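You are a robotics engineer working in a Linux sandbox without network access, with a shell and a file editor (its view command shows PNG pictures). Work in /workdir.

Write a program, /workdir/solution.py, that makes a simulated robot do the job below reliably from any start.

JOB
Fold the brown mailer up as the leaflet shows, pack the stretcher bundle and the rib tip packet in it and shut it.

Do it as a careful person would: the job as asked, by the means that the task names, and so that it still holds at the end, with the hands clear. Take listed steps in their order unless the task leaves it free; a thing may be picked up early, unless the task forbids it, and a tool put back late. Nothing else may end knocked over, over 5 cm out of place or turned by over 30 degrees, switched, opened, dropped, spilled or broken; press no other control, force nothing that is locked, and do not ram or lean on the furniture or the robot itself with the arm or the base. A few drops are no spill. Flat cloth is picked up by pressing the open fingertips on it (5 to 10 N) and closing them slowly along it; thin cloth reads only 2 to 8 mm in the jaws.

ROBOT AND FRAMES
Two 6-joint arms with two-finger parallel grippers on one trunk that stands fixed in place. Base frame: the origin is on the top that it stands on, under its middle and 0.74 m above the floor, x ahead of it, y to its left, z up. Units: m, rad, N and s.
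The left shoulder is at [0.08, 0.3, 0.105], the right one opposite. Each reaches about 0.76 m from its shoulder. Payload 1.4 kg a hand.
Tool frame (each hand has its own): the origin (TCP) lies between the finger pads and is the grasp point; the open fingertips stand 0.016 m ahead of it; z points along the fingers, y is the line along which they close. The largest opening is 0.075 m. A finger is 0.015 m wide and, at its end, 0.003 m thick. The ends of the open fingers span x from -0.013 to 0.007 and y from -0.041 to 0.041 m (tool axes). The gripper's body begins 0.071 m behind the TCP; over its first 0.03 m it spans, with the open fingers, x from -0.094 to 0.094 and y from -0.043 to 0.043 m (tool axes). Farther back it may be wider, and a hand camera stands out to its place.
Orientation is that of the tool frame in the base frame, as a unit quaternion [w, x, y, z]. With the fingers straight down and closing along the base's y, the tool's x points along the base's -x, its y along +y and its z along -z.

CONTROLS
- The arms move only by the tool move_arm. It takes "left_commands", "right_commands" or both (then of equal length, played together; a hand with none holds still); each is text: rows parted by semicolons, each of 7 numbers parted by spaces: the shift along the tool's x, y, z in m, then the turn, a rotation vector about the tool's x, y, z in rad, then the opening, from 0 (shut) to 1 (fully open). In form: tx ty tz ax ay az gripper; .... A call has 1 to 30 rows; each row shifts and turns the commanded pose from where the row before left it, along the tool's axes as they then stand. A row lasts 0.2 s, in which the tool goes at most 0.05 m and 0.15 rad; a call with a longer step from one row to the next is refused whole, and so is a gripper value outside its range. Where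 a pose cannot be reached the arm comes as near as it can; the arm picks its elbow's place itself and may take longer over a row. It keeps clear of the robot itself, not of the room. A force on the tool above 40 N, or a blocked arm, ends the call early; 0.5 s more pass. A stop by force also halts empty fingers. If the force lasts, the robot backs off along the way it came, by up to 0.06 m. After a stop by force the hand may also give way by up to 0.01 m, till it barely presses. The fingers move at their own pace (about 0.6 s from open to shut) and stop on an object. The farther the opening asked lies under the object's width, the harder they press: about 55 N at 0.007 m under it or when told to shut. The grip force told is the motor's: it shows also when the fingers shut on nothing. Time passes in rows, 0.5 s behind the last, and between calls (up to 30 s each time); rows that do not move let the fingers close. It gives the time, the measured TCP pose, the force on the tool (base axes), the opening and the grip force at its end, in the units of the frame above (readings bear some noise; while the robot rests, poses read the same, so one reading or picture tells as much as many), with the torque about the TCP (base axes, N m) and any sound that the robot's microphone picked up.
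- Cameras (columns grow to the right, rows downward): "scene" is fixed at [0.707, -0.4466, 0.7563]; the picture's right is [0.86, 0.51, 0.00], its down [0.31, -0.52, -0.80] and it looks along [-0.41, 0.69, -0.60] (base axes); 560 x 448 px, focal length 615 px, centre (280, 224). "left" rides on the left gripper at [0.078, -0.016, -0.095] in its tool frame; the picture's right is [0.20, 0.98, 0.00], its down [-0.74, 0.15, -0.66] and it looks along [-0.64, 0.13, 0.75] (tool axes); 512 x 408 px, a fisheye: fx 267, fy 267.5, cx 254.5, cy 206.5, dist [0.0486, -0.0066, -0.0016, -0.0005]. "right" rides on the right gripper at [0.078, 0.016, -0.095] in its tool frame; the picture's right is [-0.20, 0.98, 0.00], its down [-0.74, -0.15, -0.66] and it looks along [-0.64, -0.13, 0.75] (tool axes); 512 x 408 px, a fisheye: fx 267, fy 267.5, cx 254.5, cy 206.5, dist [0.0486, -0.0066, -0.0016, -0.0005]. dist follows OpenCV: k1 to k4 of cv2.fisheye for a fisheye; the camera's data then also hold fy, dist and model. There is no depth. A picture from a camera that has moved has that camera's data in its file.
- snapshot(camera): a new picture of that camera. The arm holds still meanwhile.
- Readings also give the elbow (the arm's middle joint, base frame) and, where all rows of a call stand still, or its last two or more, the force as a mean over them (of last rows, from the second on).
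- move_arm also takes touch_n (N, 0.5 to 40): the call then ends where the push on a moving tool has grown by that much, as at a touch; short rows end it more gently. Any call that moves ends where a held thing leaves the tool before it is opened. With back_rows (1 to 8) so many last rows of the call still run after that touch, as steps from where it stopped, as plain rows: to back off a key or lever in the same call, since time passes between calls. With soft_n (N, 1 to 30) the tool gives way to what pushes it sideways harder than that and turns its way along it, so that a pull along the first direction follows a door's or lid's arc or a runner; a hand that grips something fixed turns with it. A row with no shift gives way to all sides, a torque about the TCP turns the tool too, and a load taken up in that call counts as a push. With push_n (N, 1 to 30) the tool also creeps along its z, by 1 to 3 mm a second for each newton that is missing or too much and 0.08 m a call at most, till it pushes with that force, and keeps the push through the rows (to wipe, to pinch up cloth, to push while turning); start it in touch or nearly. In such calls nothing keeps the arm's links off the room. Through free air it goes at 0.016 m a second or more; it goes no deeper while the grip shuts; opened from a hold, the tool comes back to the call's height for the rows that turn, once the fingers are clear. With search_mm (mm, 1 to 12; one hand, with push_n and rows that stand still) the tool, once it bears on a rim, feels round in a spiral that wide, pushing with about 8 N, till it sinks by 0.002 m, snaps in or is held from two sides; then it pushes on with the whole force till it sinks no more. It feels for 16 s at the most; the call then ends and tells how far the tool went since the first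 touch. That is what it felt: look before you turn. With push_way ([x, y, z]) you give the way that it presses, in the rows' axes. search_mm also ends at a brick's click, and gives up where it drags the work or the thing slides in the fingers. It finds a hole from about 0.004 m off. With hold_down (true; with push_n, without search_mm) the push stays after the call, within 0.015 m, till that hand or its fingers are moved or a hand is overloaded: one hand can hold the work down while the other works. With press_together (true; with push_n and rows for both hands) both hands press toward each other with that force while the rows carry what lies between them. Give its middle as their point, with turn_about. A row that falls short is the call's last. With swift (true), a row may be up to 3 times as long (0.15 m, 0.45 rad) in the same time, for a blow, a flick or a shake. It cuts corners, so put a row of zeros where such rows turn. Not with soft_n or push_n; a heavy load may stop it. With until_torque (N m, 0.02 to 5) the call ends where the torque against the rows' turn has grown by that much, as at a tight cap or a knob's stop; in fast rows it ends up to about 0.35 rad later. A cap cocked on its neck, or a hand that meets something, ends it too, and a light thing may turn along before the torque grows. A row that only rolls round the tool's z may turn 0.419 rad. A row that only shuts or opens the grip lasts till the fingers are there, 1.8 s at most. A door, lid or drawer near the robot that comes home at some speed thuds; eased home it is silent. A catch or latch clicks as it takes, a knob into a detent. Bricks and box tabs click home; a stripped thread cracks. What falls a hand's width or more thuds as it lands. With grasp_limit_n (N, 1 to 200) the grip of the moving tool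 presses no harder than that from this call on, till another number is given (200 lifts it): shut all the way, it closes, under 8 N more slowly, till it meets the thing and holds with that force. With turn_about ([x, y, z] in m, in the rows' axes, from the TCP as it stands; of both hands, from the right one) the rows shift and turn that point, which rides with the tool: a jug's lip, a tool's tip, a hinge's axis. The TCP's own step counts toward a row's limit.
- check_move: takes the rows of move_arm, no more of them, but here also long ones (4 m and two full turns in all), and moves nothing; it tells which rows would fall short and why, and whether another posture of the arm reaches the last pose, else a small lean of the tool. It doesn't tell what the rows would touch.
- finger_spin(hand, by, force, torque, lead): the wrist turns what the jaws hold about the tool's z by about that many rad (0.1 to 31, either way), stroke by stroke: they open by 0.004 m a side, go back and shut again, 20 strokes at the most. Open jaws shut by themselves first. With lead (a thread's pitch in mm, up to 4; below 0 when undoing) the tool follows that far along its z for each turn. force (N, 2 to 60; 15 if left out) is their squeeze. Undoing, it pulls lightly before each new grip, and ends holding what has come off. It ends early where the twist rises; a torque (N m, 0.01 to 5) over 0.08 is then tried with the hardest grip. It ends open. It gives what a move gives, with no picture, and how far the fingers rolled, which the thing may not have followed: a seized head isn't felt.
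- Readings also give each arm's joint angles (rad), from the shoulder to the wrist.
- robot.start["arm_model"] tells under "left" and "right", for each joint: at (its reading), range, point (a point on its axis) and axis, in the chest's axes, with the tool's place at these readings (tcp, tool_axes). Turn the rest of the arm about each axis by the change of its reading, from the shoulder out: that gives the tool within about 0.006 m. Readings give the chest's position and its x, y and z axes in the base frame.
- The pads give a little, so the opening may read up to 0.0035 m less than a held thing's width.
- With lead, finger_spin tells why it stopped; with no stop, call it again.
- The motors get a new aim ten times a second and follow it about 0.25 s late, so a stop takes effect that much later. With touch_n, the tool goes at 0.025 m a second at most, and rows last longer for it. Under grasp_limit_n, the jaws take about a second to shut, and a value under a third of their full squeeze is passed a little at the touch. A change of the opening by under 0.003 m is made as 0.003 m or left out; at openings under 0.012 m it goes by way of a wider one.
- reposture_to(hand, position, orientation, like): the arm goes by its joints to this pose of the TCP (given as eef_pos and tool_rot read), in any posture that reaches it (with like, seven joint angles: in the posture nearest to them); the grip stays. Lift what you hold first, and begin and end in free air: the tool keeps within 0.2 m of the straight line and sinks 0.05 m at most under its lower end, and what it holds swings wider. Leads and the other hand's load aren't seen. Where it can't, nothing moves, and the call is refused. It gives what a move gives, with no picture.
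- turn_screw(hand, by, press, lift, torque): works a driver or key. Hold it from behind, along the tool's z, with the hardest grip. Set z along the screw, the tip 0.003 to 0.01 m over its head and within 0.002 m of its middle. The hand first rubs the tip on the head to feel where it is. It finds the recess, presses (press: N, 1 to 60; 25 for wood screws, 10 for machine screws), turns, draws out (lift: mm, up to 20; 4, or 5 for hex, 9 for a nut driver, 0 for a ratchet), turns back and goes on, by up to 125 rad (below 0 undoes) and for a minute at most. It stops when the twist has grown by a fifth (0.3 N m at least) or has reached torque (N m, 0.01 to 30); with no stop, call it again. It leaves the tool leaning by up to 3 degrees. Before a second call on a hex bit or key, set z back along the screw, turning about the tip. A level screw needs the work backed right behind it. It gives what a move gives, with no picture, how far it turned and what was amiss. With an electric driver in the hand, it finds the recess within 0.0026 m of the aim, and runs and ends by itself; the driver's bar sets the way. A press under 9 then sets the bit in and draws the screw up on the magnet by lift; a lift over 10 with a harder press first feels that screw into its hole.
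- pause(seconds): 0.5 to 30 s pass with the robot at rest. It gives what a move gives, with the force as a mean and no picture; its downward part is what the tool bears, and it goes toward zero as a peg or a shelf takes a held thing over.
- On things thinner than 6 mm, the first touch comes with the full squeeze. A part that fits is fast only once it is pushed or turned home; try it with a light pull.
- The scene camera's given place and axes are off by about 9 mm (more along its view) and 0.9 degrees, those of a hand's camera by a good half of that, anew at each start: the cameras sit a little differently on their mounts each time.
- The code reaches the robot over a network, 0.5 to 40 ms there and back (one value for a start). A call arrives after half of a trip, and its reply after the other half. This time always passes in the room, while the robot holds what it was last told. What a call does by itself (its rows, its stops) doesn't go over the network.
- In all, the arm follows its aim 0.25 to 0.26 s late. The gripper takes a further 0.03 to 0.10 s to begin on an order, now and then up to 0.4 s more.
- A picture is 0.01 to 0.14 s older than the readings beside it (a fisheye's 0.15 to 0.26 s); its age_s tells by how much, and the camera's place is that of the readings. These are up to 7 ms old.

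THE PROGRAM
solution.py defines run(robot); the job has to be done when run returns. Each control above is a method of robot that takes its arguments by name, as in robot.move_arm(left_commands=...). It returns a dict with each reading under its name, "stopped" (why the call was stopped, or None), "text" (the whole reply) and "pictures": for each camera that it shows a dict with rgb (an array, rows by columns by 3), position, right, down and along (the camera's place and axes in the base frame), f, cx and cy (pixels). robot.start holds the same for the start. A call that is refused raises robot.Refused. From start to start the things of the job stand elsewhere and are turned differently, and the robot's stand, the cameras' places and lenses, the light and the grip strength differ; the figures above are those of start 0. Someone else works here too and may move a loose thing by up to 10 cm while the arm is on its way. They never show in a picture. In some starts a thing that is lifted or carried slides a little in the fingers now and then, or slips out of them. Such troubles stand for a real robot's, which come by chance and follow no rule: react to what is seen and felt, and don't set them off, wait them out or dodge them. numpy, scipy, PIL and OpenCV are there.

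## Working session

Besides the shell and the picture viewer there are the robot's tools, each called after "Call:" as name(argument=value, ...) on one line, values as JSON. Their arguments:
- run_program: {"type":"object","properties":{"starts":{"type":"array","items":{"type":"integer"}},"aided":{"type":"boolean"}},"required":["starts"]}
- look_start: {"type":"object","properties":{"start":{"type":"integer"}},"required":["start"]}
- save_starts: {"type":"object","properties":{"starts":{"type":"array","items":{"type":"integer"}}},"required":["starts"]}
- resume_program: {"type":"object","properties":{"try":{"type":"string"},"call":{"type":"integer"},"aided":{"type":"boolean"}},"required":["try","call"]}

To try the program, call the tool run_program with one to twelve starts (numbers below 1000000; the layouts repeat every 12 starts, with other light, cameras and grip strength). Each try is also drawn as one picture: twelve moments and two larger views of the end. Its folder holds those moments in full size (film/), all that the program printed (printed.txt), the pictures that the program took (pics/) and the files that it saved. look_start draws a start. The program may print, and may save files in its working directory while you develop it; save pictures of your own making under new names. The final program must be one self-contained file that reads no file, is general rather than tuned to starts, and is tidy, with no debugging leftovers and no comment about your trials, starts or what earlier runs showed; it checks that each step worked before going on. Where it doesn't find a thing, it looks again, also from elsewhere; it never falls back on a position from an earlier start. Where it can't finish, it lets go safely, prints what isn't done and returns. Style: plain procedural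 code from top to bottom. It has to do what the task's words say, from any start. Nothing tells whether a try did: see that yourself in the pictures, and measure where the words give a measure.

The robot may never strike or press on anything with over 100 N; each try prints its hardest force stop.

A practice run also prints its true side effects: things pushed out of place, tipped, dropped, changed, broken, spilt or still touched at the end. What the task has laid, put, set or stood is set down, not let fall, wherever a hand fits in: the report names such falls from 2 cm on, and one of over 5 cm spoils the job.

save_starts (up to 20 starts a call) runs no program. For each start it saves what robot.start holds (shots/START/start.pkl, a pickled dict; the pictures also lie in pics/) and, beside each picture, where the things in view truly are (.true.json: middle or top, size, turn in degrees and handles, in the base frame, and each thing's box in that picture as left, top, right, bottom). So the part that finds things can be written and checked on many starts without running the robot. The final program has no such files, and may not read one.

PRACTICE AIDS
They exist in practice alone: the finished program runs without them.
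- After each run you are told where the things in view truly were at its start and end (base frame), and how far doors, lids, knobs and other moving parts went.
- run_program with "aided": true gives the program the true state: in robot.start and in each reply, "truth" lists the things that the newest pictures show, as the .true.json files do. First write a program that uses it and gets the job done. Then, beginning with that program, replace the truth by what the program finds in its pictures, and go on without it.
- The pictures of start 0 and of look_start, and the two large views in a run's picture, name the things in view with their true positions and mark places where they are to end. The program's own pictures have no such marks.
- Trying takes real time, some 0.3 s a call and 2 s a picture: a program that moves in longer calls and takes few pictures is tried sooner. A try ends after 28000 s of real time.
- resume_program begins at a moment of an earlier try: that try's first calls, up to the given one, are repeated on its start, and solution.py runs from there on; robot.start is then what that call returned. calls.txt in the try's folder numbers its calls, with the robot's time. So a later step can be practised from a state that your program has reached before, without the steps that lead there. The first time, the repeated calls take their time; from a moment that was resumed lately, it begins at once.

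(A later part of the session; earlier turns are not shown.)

```bash
cd /workdir && ls src dev && wc -l src/*.py && cat src/10_arm.py
```

```text
dev:
L.py
N.py
aid.py
body.py
calib.pkl
dbg.py
e1.py
e10.py
e11.py
e2.py
e3.py
e4.py
e5.py
e6.py
e7.py
e8.py
e9.py
geo.py
geo2.py
hinge.py
lib0.py
mk
mk.sh
mont.py
probe_rows.pkl
r2.py
r3.py
r4.py
r5.py
r6.py
r7.py
r8.py
rect.py
replay.py
s1.py
s2.py
s3.py
s4.py
t1.py
t2.py
t3.py
t4.py
t5.py
t6.py
t7.py
tr.py
u1.py
u10.py
u11.py
u12.py
u13.py
u14.py
u15.py
u16.py
u2.py
u3.py
u4.py
u5.py
u6.py
u7.py
u8.py
u9.py
v1.py
v2.py
v3.py
v4.py
v5.py
v6.py
vis0.py
vis1.py
w1.py
w10.py
w2.py
w3.py
w4.py
w5.py
w6.py
w7.py
w8.py
w9.py
x1.py
x2.py

src:
10_arm.py
20_box.py
30_see.py
40_start.py
50_walls.py
60_sides.py
80_lid.py
  304 src/10_arm.py
   93 src/20_box.py
  214 src/30_see.py
  119 src/40_start.py
  188 src/50_walls.py
  175 src/60_sides.py
   82 src/80_lid.py
 1175 total
"""Fold the mailer, pack the two goods in it and shut it."""
from collections import namedtuple
from types import SimpleNamespace

import cv2
import numpy as np
from scipy.optimize import least_squares
from scipy.spatial.transform import Rotation

rad, deg = np.radians, np.degrees
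SIDE = {'left': 1, 'right': -1}
OTHER = {'left': 'right', 'right': 'left'}
X, Y, Z = np.eye(3)
ZERO = np.zeros(3)
G = SimpleNamespace()       # what the program knows about the robot and the room


class Failed(Exception):
    """A step did not work."""


# ---------------------------------------------------------------- geometry

def V(*values):
    return np.array(values, float)


def unit(v):
    return v / (np.linalg.norm(v, axis=-1, keepdims=True) + 1e-12)


def sind(a):
    return np.sin(rad(a))


def cosd(a):
    return np.cos(rad(a))


def Rx(a):
    c, s = np.cos(a), np.sin(a)
    return np.array([[1, 0, 0], [0, c, -s], [0, s, c]])


def Ry(a):
    c, s = np.cos(a), np.sin(a)
    return np.array([[c, 0, s], [0, 1, 0], [-s, 0, c]])


def Rz(a):
    c, s = np.cos(a), np.sin(a)
    return np.array([[c, -s, 0], [s, c, 0], [0, 0, 1]])


def turn_of(R):
    return Rotation.from_matrix(R).as_rotvec()


def turned(v):
    return Rotation.from_rotvec(v).as_matrix()


def frame(z, y):
    """Tool axes with the fingers along z, closing as nearly along y as they can."""
    z = unit(z)
    y = unit(y - z * (y @ z))
    return np.column_stack([np.cross(y, z), y, z])


def downward(heading, lean=0, toward=None):
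    """Fingers down, the camera's side facing away from `heading`; the tips lean `toward` a heading (degrees)."""
    toward = heading if toward is None else toward
    return turned(rad(lean) * V(sind(toward), -cosd(toward), 0)) @ Rz(rad(heading)) @ Ry(np.pi)


# ---------------------------------------------------------------- the arms

JOINT_LOW = V(-2.583, -1.536, 0.035, -1.536, 0.035, -2.059)
JOINT_HIGH = V(3.019, 2.059, 3.054, 1.536, 3.107, 2.059)
STIFFNESS = V(80, 80, 80, 10, 11, 10)       # N m / rad
UPPER_ARM, FOREARM, WRIST, HAND = 0.264, V(-0.06, 0, 0.245), 0.074, V(0.044, 0, 0.1663)
TIP = V(0.002, 0, 0.015)                    # the shut fingers' end, in the tool frame


def foot(h):
    return V(0.06, 0.3 * SIDE[h], 0.105)


def links(h, q):
    """Each joint's point and axis, and the tool's pose."""
    s = SIDE[h]
    R1 = Rz(-s * q[0])
    R2 = R1 @ Ry(q[1])
    R3 = R2 @ Ry(q[2])
    R4 = R3 @ Ry(q[3])
    R5 = R4 @ Rx(-s * (q[4] - np.pi / 2))
    R6 = R5 @ Rz(-s * q[5])
    p2 = foot(h) + 0.02 * R1[:, 0]
    p3 = p2 + UPPER_ARM * R2[:, 2]
    p4 = p3 + R3 @ FOREARM
    p5 = p4 + WRIST * R4[:, 2]
    axes = [-s * Z, R2[:, 1], R2[:, 1], R2[:, 1], -s * R4[:, 0], -s * R6[:, 2]]
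    return np.array([foot(h), p2, p3, p4, p5, p5]), np.array(axes), p5 + R6 @ HAND, R6


def fk(h, q):
    return links(h, q)[2:]


def ik(h, p, R):
    """The joint angles for a tool pose, and how far they are from their limits."""
    s = SIDE[h]
    d = p - R @ HAND - foot(h)
    yaw = np.arctan2(d[1], d[0])
    M = Rz(-yaw) @ R
    pitch = np.arctan2(M[0, 2], M[2, 2]) % (2 * np.pi)
    M = Ry(-pitch) @ M
    side = np.arctan2(-M[1, 2], M[2, 2])
    M = Rx(-side) @ M
    r, z = np.hypot(d[0], d[1]) - 0.02 - WRIST * np.sin(pitch), d[2] - WRIST * np.cos(pitch)
    fore = np.linalg.norm(FOREARM)
    stretch = (r * r + z * z - UPPER_ARM ** 2 - fore ** 2) / (2 * UPPER_ARM * fore)
    bend = np.arccos(np.clip(stretch, -1, 1))
    q2 = np.arctan2(r, z) - np.arctan2(fore * np.sin(bend), UPPER_ARM + fore * np.cos(bend))
    q3 = bend + np.arctan2(-FOREARM[0], FOREARM[2])
    q = V(-s * yaw, q2, q3, pitch - q2 - q3, np.pi / 2 - s * side, -s * np.arctan2(M[1, 0], M[0, 0]))
    return q, min((q - JOINT_LOW).min(), (JOINT_HIGH - q).min(), 2 * (0.97 - stretch))


def balls(h, q):
    """The arm as a set of balls: middle and radius."""
    points, axes, p, R = links(h, q)
    elbow, wrist = points[2], points[3]
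    found = [[*(elbow + (wrist - elbow) * t), 0.05] for t in (0, 0.25, 0.5, 0.75)]
    found += [[*wrist, 0.042], [*(points[4] + 0.068 * SIDE[h] * axes[4]), 0.043]]
    for x, z, radius in ((-44, -170, 40), (-44, -125, 36), (-70, -85, 46), (-20, -85, 46), (84, -105, 22),
                         (35, -110, 15), (-25, -45, 32), (-3, -5, 18)):
        found.append([*(p + R @ V(x, 0, z) / 1000), radius / 1000])
    return np.array(found)


def room(h, aim):
    """How much room an arm has at an aim, in m: to its joints' limits, the trunk and both arms' feet."""
    q, spare = ik(h, aim.p, aim.R)
    body = balls(h, q)[4:]
    posts = np.array([(0, 0, 0.045), (*foot(h)[:2], 0.095), (*foot(OTHER[h])[:2], 0.05)])
    gaps = np.linalg.norm(body[:, None, :2] - posts[:, :2], axis=-1) - body[:, 3:] - posts[:, 2]
    return min(spare / 4, gaps.min())


def apart(left, right):
    """The gap between the two arms at their aims."""
    a, b = (balls(h, ik(h, aim.p, aim.R)[0]) for h, aim in zip(SIDE, (left, right)))
    return (np.linalg.norm(a[:, None, :3] - b[:, :3], axis=-1) - a[:, 3:] - b[:, 3]).min()


def read_pose(h):
    w, x, y, z = G.reply[h + '_tool_rot']
    return np.array(G.reply[h + '_eef_pos']), Rotation.from_quat([x, y, z, w]).as_matrix()


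def read_joints(h):
    return ik(h, *read_pose(h))[0]


def tool(h):
    """Where the tool truly is: the joints' readings are off by G.offset."""
    return fk(h, read_joints(h) + G.offset[h])


def width(h):
    return G.reply[h + '_width']


# A true tool pose, the opening (None: as it is), and the force and torque that the tool is to exert there.
Aim = namedtuple('Aim', 'p R grip force torque', defaults=(None, ZERO, ZERO))


def orders(h, aim):
    """The joint readings to ask for, such that the soft arm stands at the aim under its load."""
    q = ik(h, aim.p, aim.R)[0]
    points, axes, _, _ = links(h, q)
    load = (axes * (np.cross(aim.p - points, aim.force) + aim.torque)).sum(1)
    return q + load / STIFFNESS - G.offset[h]


def between(a, b, t):
    def mix(u, v):
        return u + (v - u) * t
    return Aim(mix(a.p, b.p), a.R @ turned(t * turn_of(a.R.T @ b.R)), b.grip,
               mix(a.force, b.force), mix(a.torque, b.torque))


def rows_needed(a, b, step):
    """How many rows take pose a to pose b, at `step` m or 3 * `step` rad a row."""
    far = max(np.linalg.norm(b[0] - a[0]), np.linalg.norm(turn_of(a[1].T @ b[1])) / 3)
    return max(1, int(np.ceil(far / step)))


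def play(tracks, **options):
    """Send each hand's list of aims as rows. Returns False where a touch ended them early."""
    plan = []
    now = dict(G.command)
    for aims in zip(*tracks.values()):
        poses = {h: fk(h, orders(h, aim)) for h, aim in zip(tracks, aims)}
        n = max(rows_needed(now[h], poses[h], 0.047) for h in tracks)
        for i in range(1, n + 1):
            plan.append({h: between(Aim(*now[h]), Aim(*poses[h], aim.grip), i / n) for h, aim in zip(tracks, aims)})
        now.update(poses)
    for first in range(0, len(plan), 30):
        rows = {h: [] for h in tracks}
        for row in plan[first:first + 30]:
            for h, aim in row.items():
                p, R = G.command[h]
                G.command[h] = aim.p, aim.R
                G.grip[h] = G.grip[h] if aim.grip is None else aim.grip
                values = [*R.T @ (aim.p - p), *turn_of(R.T @ aim.R), G.grip[h]]
                rows[h].append(' '.join('%.6f' % v for v in values))
        G.reply = G.robot.move_arm(**{h + '_commands': ';'.join(rows[h]) for h in rows}, **options)
        G.heard += str(G.reply.get('heard', ''))
        trouble = G.reply['stopped'] or next((v for k, v in G.reply.items() if 'reach' in k), None)
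        if trouble:
            for h in tracks:
                G.command[h], G.aim[h] = read_pose(h), Aim(*tool(h))
            if 'left the tool' in trouble or 'touch_n' in options and G.reply['stopped']:
                return False
            raise Failed('a move ended early: %s' % trouble)
    for h in tracks:
        G.aim[h] = tracks[h][-1]._replace(grip=None)
    return True


def move(step=0.04, options={}, **ways):
    """Take one hand or both along straight lines through their aims (equally many for both)."""
    tracks = {h: [] for h in ways}
    last = dict(G.aim)
    for aims in zip(*ways.values()):
        n = max(rows_needed(last[h], aim, step) for h, aim in zip(ways, aims))
        for h, aim in zip(ways, aims):
            tracks[h] += [between(last[h], aim, (i + 1) / n) for i in range(n)]
            last[h] = aim
    return play(tracks, **options)


def go(h, *aims, step=0.04, **options):
    return move(step, options, **{h: aims})


def follow(h, aims, limit=7.0):
    """Go through aims on a thing that the other hand holds, pushing harder where the soft arms give way."""
    g, extra = OTHER[h], ZERO
    p0, R0 = tool(g)
    for aim in aims:
        go(h, aim._replace(force=aim.force + extra), step=0.01)
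        p, R = tool(g)
        points, axes, _, _ = links(h, ik(h, aim.p, aim.R)[0])
        levers = np.cross(axes, aim.p - points)
        extra = extra + 0.8 * np.linalg.solve(levers.T / STIFFNESS @ levers, p + R @ R0.T @ (aim.p - p0) - tool(h)[0])
        extra *= min(1, limit / np.linalg.norm(extra))
        st('follow %s' % extra.round(1), h, g)


def swing(h, *aims):
    """Go through free air by the joints, which avoids their limits on the way."""
    track, last = [], G.aim[h]
    for aim in aims:
        a, b = ik(h, last.p, last.R)[0], ik(h, aim.p, aim.R)[0]
        n = max(1, int(np.ceil(np.abs(b - a).max() / 0.1)))
        track += [Aim(*fk(h, a + (b - a) * (i + 1) / n), aim.grip) for i in range(n)]
        last = aim
    play({h: track})


def set_grip(h, opening, **options):
    play({h: [G.aim[h]._replace(grip=opening)]}, **options)


def shifted(aim, by):
    return aim._replace(p=aim.p + by)


def backed(aim, distance):
    """The aim drawn back along its fingers."""
    return shifted(aim, -distance * aim.R[:, 2])


def anchor(h, aim):
    """Go to an aim in free air in a way that also tells exactly what the arm's command is."""
    p, R = fk(h, orders(h, aim))
    x, y, z, w = Rotation.from_matrix(R).as_quat().tolist()
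    G.reply = G.robot.reposture_to(hand=h, position=p.tolist(), orientation=[w, x, y, z])
    G.command[h], G.aim[h] = (p, R), aim._replace(grip=None)


def for_hand(h, p, R):
    """Poses are written for the right hand; the left one takes their mirror image."""
    M = np.diag([1.0, -SIDE[h], 1.0])
    return M @ p, M @ R @ M


def parked(h):
    return Aim(*for_hand(h, V(0.24, -0.52, 0.13), downward(-45)))
```

```bash
cd /workdir && cat src/20_box.py src/40_start.py src/50_walls.py
```

```text
# ---------------------------------------------------------------- the mailer's shape
# Its frame: the origin under the middle of the bottom, x toward the front wall, z up. Sizes in mm.

CARD = 0.003
Panel = namedtuple('Panel', 'parent point axis outline')


def cut_panels():
    ear = [(55.5, 97.3), (114, 97.3), (114, 100), (111.5, 126), (96, 145.3), (59, 145.3), (55.5, 141)]
    notch = [(116.5 - 11 * cosd(a), 11 * sind(a)) for a in range(-90, 91, 30)]
    tuck = [(-222, 86.5), (-262, 86.5), (-271, 84), (-277.5, 77.5), (-280, 68.5)]
    wing = [(-218, 89.4), (-120, 89.4), (-123, 108), (-132, 125), (-146, 138), (-164, 145), (-198, 145)]

    def oblong(x0, x1, y0, y1):
        return [(x0, y0), (x1, y0), (x1, y1), (x0, y1)]

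    def mirrored(outline, x, y):
        return [(x * a, y * b) for a, b in outline[::x * y]]

    cuts = {'bottom': (None, (0, 0), Z, oblong(-54, 54, -100.7, 100.7)),
            'front': ('bottom', (54, 0), -Y, [(54, 97.3), (54, -97.3), (116.5, -97.3)] + notch + [(116.5, 97.3)]),
            'back': ('bottom', (-54, 0), Y, oblong(-117, -54, -97.3, 97.3)),
            'lid': ('back', (-117, 0), Y, oblong(-222, -117, -89.4, 89.4)),
            'tuck': ('lid', (-222, 0), Y, tuck + mirrored(tuck, 1, -1))}
    for h, s in SIDE.items():
        for name, parent, y, outline in (('front ear', 'front', 97.3, ear),
                                         ('back ear', 'back', 97.3, mirrored(ear, -1, 1)),
                                         ('outer', 'bottom', 100.7, oblong(-54, 54, 100.7, 163.7)),
                                         ('top', h + ' outer', 163.7, oblong(-54, 54, 163.7, 170.7)),
                                         ('inner', h + ' top', 170.7, oblong(-50, 50, 170.7, 231)),
                                         ('wing', 'lid', 89.4, wing)):
            cuts[h + ' ' + name] = (parent, (0, s * y), s * X, mirrored(outline, 1, s))
    return {name: Panel(parent, V(*point, 500 * CARD) / 1000, axis, np.array(outline) / 1000)
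            for name, (parent, point, axis, outline) in cuts.items()}


PANELS = cut_panels()


def panel_poses(box, folds):
    """Each panel's turn and shift out of the flat blank's frame, for a box pose and fold angles in degrees."""
    poses = {}
    for name, panel in PANELS.items():
        p, R = poses.get(panel.parent, box)
        fold = turned(panel.axis * rad(folds.get(name, 0)))
        poses[name] = p + R @ (panel.point - fold @ panel.point), R @ fold
    return poses


def inside(outline, points):
    a, b = outline[:, None], np.roll(outline, -1, 0)[:, None]
    x, y = points[:, 0], points[:, 1]
    cross = a[..., 0] + (y - a[..., 1]) * (b[..., 0] - a[..., 0]) / (b[..., 1] - a[..., 1] + 1e-12)
    return (((a[..., 1] > y) != (b[..., 1] > y)) & (x < cross)).sum(0) % 2 == 1


def rim_points(step=0.004):
    """Points along every panel's rim: the panel's number, the place and the way outward."""
    found = []
    for k, panel in enumerate(PANELS.values()):
        for a, b in zip(panel.outline, np.roll(panel.outline, -1, 0)):
            n, (u, v) = max(1, int(np.linalg.norm(b - a) / step)), unit(b - a)
            found += [(k, [*(a + (b - a) * (i + 0.5) / n), CARD / 2], [v, -u, 0]) for i in range(n)]
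    return [np.array(column) for column in zip(*found)]


RIM_PANEL, RIM_POINT, RIM_OUT = rim_points()


def first_hit(poses, eye, rays):
    """The number of the panel that each ray meets first (-1: none), and how far away."""
    nearest, which = np.full(len(rays), 9.0), np.full(len(rays), -1)
    for k, (name, (p, R)) in enumerate(poses.items()):
        o, d = (eye - p) @ R, rays @ R
        s = (CARD / 2 - o[2]) / np.where(np.abs(d[:, 2]) < 1e-9, 1e-9, d[:, 2])
        hit = (s > 0) & (s < nearest) & inside(PANELS[name].outline, o[:2] + s[:, None] * d[:, :2])
        nearest[hit], which[hit] = s[hit], k
    return which, nearest


def placed(h, x, y, heading):
    """A pose of the mailer on the table, written for work with the right hand."""
    return for_hand(h, V(x, y, 0), Rz(rad(heading)))


def on_box(h, point, R, grip=None, force=ZERO, torque=ZERO, tip=ZERO, box=None):
    """The aim that puts the tool's point `tip` at a point (mm) of the mailer's frame, written for the right hand."""
    p, B = G.box if box is None else box
    M = np.diag([1.0, -SIDE[h], 1.0])
    point, R = for_hand(h, np.asarray(point, float) / 1000 - R @ tip, R)
    return Aim(p + B @ point, B @ R, grip, B @ M @ force, -SIDE[h] * B @ M @ torque)


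# ---------------------------------------------------------------- getting ready

def heading_of(R):
    return deg(np.arctan2(R[1, 0], R[0, 0]))


def gap_between(a, b):
    """How far apart two poses of the mailer are: m and degrees."""
    return np.linalg.norm(a[0] - b[0]), deg(np.linalg.norm(turn_of(a[1].T @ b[1])))


def wake(robot):
    G.robot, G.reply, G.scene, G.folds, G.heard = robot, robot.start, None, {}, ''
    G.offset = {h: np.zeros(6) for h in SIDE}
    G.grip = {h: 1.0 for h in SIDE}
    G.command = {h: read_pose(h) for h in SIDE}
    G.aim = {h: Aim(*read_pose(h)) for h in SIDE}
    G.mount = {h: find_mount(h, robot.start['pictures'][h]) for h in SIDE}
    for h in SIDE:
        anchor(h, parked(h))


def in_sight(h, aim, points):
    """Which points a hand's camera would show from an aim, clear of its own gripper."""
    shift, turn = G.mount[h]
    view = SimpleNamespace(camera=G.robot.start['pictures'][h], p=aim.p + aim.R @ shift, R=aim.R @ turn)
    u, v = project(view, points).T
    return (np.abs(u - 256) < 235) & (v > 15) & (v < 300) & ((v < 200) | (np.abs(u - 256) < 70) | (np.abs(u - 256) > 160))


def survey_aims(h, box, count=6):
    """Poses from which a hand's camera sees much of the blank's outline, in postures as unlike as can be."""
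    points, out, _ = rim_in_room(panel_poses(box, {}), slice(None))
    beside = points + 0.005 * out
    outline = points[(first_hit(panel_poses(box, {}), box[0] + Z, unit(beside - box[0] - Z))[0] < 0)
                     & (beside[:, 0] < G.edge - 0.02)]
    random, found = np.random.default_rng(0), []
    for _ in range(2500):
        p = V(random.uniform(0.19, 0.38), box[0][1] + random.uniform(-0.2, 0.2), random.uniform(0.08, 0.14))
        aim = Aim(p, downward(random.uniform(0, 360), random.uniform(0, 35), random.uniform(0, 360)))
        q = ik(h, aim.p, aim.R)[0]
        joints, axes, _, _ = links(h, q)
        if joints[4, 0] > 0.17 and abs(q[0]) < 1.15 and room(h, aim) > 0.035:
            effect = np.hstack([np.cross(axes, p - joints) / 0.0015, axes / 0.007])
            found.append((in_sight(h, aim, outline).sum(), aim, effect @ effect.T))
    found = sorted(found, key=lambda f: -f[0])[:max(count, len(found) // 4)]
    known, aims = np.eye(6), []
    while found and len(aims) < count:
        _, aim, gain = found.pop(int(np.argmax([np.linalg.slogdet(known + f[2])[1] - sum(
            1 / (0.1 + np.linalg.norm(turn_of(f[1].R.T @ a.R))) for a in aims) for f in found])))
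        known = known + gain
        aims.append(aim)
    return aims


def sighting(h, found):
    """A hand's joint readings, the mailer's pose in its tool frame, and the weights for that pose's errors."""
    (p, R), (c, B) = tool(h), found.box
    lever = np.eye(6)
    lever[:3, 3:] = np.cross(np.eye(3), c - p).T
    spread = 16 * found.spread[:6, :6] + lever @ np.diag([0.0015] * 3 + [0.008] * 3) ** 2 @ lever.T
    return h, read_joints(h), R.T @ (c - p), R.T @ B, np.linalg.inv(np.linalg.cholesky(spread))


def survey(box):
    """Look at the blank with both hands."""
    sightings = []
    for h in SIDE:
        for aim in survey_aims(h, box):
            swing(h, aim)
            G.reply = G.robot.pause(seconds=0.5)
            view = look(h)
            guess = search_blank(view, heading_of(box[1]) + np.arange(-9, 10, 3), box[0])[0]
            found = fit_mailer([view], guess, {}, ANYWHERE, spans=(30, 24, 16, 10, 6, 4, 3, 3))
            if found.support > max(60, 0.7 * found.traced):
                sightings.append(sighting(h, found))
        swing(h, parked(h))
    return sightings


def agree(sightings, box, doubt=0.02):
    """The blank's pose and the joints' offsets with which all sightings agree best."""
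    def unpacked(x):
        return (box[0] + V(x[0], x[1], 0), Rz(x[2]) @ box[1]), {'left': x[3:9], 'right': x[9:15]}

    def errors(x):
        (c, B), offset = unpacked(x)
        found = [x[:3] / doubt, x[3:] / 0.03]
        for h, q, point, axes, weights in sightings:
            p, R = fk(h, q + offset[h])
            found.append(softened(weights @ np.r_[p + R @ point - c, turn_of(R @ axes @ B.T)], 3))
        return np.concatenate(found)

    return unpacked(least_squares(errors, np.zeros(15), x_scale=0.01).x)


def calibrate():
    """Find the joints' offsets, the blank's pose and the scene camera's."""
    for _ in range(4):
        G.scene = None
        view = look('scene')
        before, G.edge = find_blank(view, ANYWHERE), find_table_edge(view)
        level = before[0] * [1, 1, 0], Rz(rad(heading_of(before[1])))
        sightings = survey(level)
        view = look('scene')
        after = find_blank(view, ANYWHERE)
        shift, turn = gap_between(before, after)
        if shift < 0.004 and turn < 1 and all(sum(s[0] == h for s in sightings) >= 3 for h in SIDE):
            break
    else:
        raise Failed('the hands could not see the blank lying still')
    G.box, G.offset = agree(sightings, level)
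    G.aim = {h: Aim(*fk(h, ik(h, *G.command[h])[0] + G.offset[h])) for h in SIDE}
    turn = G.box[1] @ after[1].T
    G.scene = view.p, view.R = G.box[0] + turn @ (view.p - after[0]), turn @ view.R
    G.edge = find_table_edge(view)
    G.first = 'right' if G.box[0][1] > 0 else 'left'


# ---------------------------------------------------------------- the front and back walls

def spring(angle):
    """The moment (N m) that bends a long crease to this angle for the first time."""
    return 0.004 * angle + 0.04 * (angle > 0)


def resting(angle):
    """The angle that a crease springs back to."""
    return max(0.0, 0.6 * (angle - 8))


def blend(a, b, t):
    """A pose of the mailer on the way from one to another."""
    return between(Aim(*a), Aim(*b), float(np.clip(t, 0, 1)))[:2]


PRESS_POINTS = np.array([(x, s * y, 3) for s in (-1, 1) for x, y in
                         ((0, 200), (0, 133), (0, 75), (-35, 85), (85, 75), (-85, 75), (-85, 30), (82, 120), (-82, 120),
                          (-170, 65), (-178, 113))]) / 1000


def pressing(point, R, box):
    return Aim(box[0] + box[1] @ point - R @ TIP, R, 0.0)


def drag_holds(target):
    """For each hand a place to press on the blank and a turn of the tool that leave room all the way to a target."""
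    boxes = [blend(G.box, target, t) for t in (0, 0.5, 1)]
    turns = [downward(heading, lean, toward) for heading in range(0, 360, 45)
             for lean, toward in ((0, 0), (20, 0), (20, 70), (20, -70), (15, 140), (15, -140))]
    holds = {h: [] for h in SIDE}
    for point in PRESS_POINTS:
        if max((c + B @ point)[0] for c, B in boxes) < G.edge - 0.025:
            for h in SIDE:
                found = []
                for R in turns:
                    aims = [pressing(point, R, box) for box in boxes]
                    spare = room(h, shifted(aims[0], 0.04 * Z))
                    if spare > 0.03:
                        found.append((min(spare, *(room(h, aim) for aim in aims + [shifted(aims[2], 0.04 * Z)])), point, R, aims))
                holds[h] += [f for f in sorted(found, key=lambda f: -f[0])[:6] if f[0] > 0.03]
    best = (0, None)
    for left in holds['left']:
        for right in holds['right']:
            span = np.linalg.norm(left[1] - right[1])
            worth = min(left[0], right[0], 0.07) + min(span, 0.3) / 5
            if span > 0.18 and worth > best[0] and all(apart(a, b) > 0.035 for a, b in zip(left[3], right[3])):
                best = worth, {'left': left[1:3], 'right': right[1:3]}
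    return best[1]


def drag(holds, target, push=7.0):
    """Press on the flat blank with both hands and slide it to a target."""
    for h in SIDE:
        swing(h, shifted(pressing(*holds[h], G.box), 0.04 * Z))
    move(0.01, **{h: [pressing(*holds[h], G.box)._replace(force=-push * Z)] for h in SIDE})
    st('pressed', *SIDE)
    rub = {h: 0.6 * push * unit(pressing(*holds[h], target).p - G.aim[h].p) for h in SIDE}
    for t in (0.3, 0.6, 0.85, 1, 1):
        aims = {h: pressing(*holds[h], blend(G.box, target, t)) for h in SIDE}
        move(0.012, **{h: [aims[h]._replace(force=rub[h] - push * Z)] for h in SIDE})
        st('drag', *SIDE)
        for h in SIDE:
            rub[h] = np.clip(rub[h] + 150 * (aims[h].p - tool(h)[0]) * [1, 1, 0], -10, 10)
    move(0.01, **{h: [aims[h]._replace(force=-push * Z / 2), shifted(aims[h], 0.04 * Z)] for h in SIDE})
    for h in SIDE:
        swing(h, parked(h))


def drag_to_edge():
    """Slide the blank until a corner of its front wall stands out over the table's edge."""
    goal = placed(G.first, G.edge - 0.04, 0.14, np.interp(G.edge, (0.3, 0.43), (-43, -52)))
    for attempt in range(7):
        shift, turn = gap_between(G.box, goal)
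        print('drag', round(shift, 3), round(turn, 1))
        if shift < 0.012 and turn < 3.5:
            return
        for target in (blend(G.box, goal, share) for share in (1, 0.6, 0.3)):
            holds = drag_holds(target)
            if holds:
                drag(holds, target)
                break
        G.box = find_blank(look('scene'))
    raise Failed('the blank could not be brought to the edge of the table')


def on_front(h, angle, y, lean, grip=None, depth=44, press=0.0, moment=0.0, box=None):
    """The aim that pinches the front wall, standing at `angle`, `depth` mm from its crease."""
    up, inward = V(cosd(angle), 0, sind(angle)), V(-sind(angle), 0, cosd(angle))
    R = frame(sind(lean) * Y - cosd(lean) * up, inward)
    torque = np.cross(-depth / 1000 * up, -press * Z) - moment * Y
    return on_box(h, V(54, y, 1.5) + depth * up, R, grip, -press * Z, torque, box=box)


def fold_front():
    h = G.first
    pinch = on_front(h, 0, 60, 38, 0.45)
    pinch = pinch._replace(R=pinch.R @ Rz(rad(-4) * SIDE[h]))
    swing(h, shifted(backed(pinch, 0.05), 0.1 * Z))
    go(h, backed(pinch, 0.05), pinch, step=0.02)
    st('at edge', h)
    set_grip(h, 0)
    st('pinched', h)
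    home = placed(h, min(0.28, G.edge - 0.04), 0.14, 0)
    for part in (range(5, 45, 5), range(45, 100, 5), range(100, 151, 5)):
        go(h, *(on_front(h, a, 60, 38, press=2 + spring(a) / 0.1, moment=spring(a), box=blend(G.box, home, (a - 40) / 70))
                for a in part), step=0.02)
        st('fold', h)
    G.box = home
    go(h, *(on_front(h, a, 60, 38, press=(a - 80) / 10, moment=(a - 85) / 100) for a in range(145, 84, -10)), step=0.02)
    leave(h)
    G.folds['front'] = 80
    observe({'front': 15})


def on_back_ear(h, angle, grip=None, press=0.0, moment=0.0, box=None):
    """The aim that pinches the hand's own back ear, and the wing beside it, with the back wall at `angle`."""
    up, outward = V(-cosd(angle), 0, sind(angle)), V(-sind(angle), 0, -cosd(angle))
    bent = turned(-rad(np.interp(angle, (115, 150), (0, 14))) * up)
    R = bent @ frame(sind(57) * Y - cosd(57) * up, outward)
    torque = np.cross(0.035 * Y - 0.046 * up, -press * Z) + moment * Y
    return on_box(h, V(-54, -97, 1.5) + 46 * up - 23 * bent @ Y, R, grip, -press * Z, torque, box=box)


def take_front(h, y, lean):
    """Pinch the standing front wall as a handle."""
    pinch = on_front(h, G.folds['front'], y, lean, 0.5)
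    swing(h, backed(pinch, 0.07))
    go(h, pinch, step=0.02)
    set_grip(h, 0)
    st('front taken', h)


def leave(h, distance=0.06):
    """Let go, draw back and park."""
    set_grip(h, 0.45)
    go(h, backed(G.aim[h], distance))
    swing(h, parked(h))


def rolled(h, box, angle, pivot):
    """The mailer with a hand's own side lifted, turned about a line `pivot` mm beyond its middle."""
    point, R = for_hand(h, pivot / 1000 * Y, Rx(-rad(angle)))
    return box[0] + box[1] @ (point - R @ point), box[1] @ R


def work_place():
    return placed(G.first, min(0.29, G.edge - 0.025), 0.125, 8)


def tilt_blank():
    """Tip the blank by its front wall, so that the other hand can get at the back ear."""
    h, g = G.first, OTHER[G.first]
    take_front(g, 0, 25)
    way = [rolled(h, blend(G.box, placed(h, 0.315, 0.135, 12), t), 25 * t, 141) for t in np.linspace(0.2, 1, 5)]
    go(g, *(on_front(g, G.folds['front'], 0, 25, box=box) for box in way), step=0.015)
    st('raised', g)
    G.box = way[-1]
    observe({'front': 10, 'back': 4, g + ' outer': 15}, ANYWHERE)


def fold_back():
    h, g = G.first, OTHER[G.first]
    pinch = on_back_ear(h, G.folds['back'], 0.5)
    swing(h, backed(pinch, 0.06))
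    look(h)
    go(h, pinch, step=0.015)
    st('at ear', h)
    set_grip(h, 0)
    st('pinched', h)
    home = work_place()
    way = [(t, blend(G.box, home, t)) for t in np.linspace(0.2, 1, 5)]
    move(0.015, **{h: [on_back_ear(h, 55 * t, None, 2 * t, spring(55 * t), box) for t, box in way],
                   g: [on_front(g, 80, 0, 25, press=3 * t ** 3, box=box) for t, box in way]})
    st('down', h, g)
    G.box = home
    go(h, on_back_ear(h, 55, None, 6, spring(55)))
    leave(g)
    st('alone', h)
    for part in (range(60, 105, 5), range(105, 156, 5)):
        go(h, *(on_back_ear(h, a, None, 3 + spring(a) / 0.1, spring(a)) for a in part), step=0.02)
        st('fold', h)
        look('scene')
    go(h, *(on_back_ear(h, a, press=(a - 80) / 10, moment=(a - 85) / 100) for a in range(145, 84, -10)), step=0.02)
    leave(h)
    G.folds['back'] = 80
    observe({'back': 15, 'lid': 10})
```

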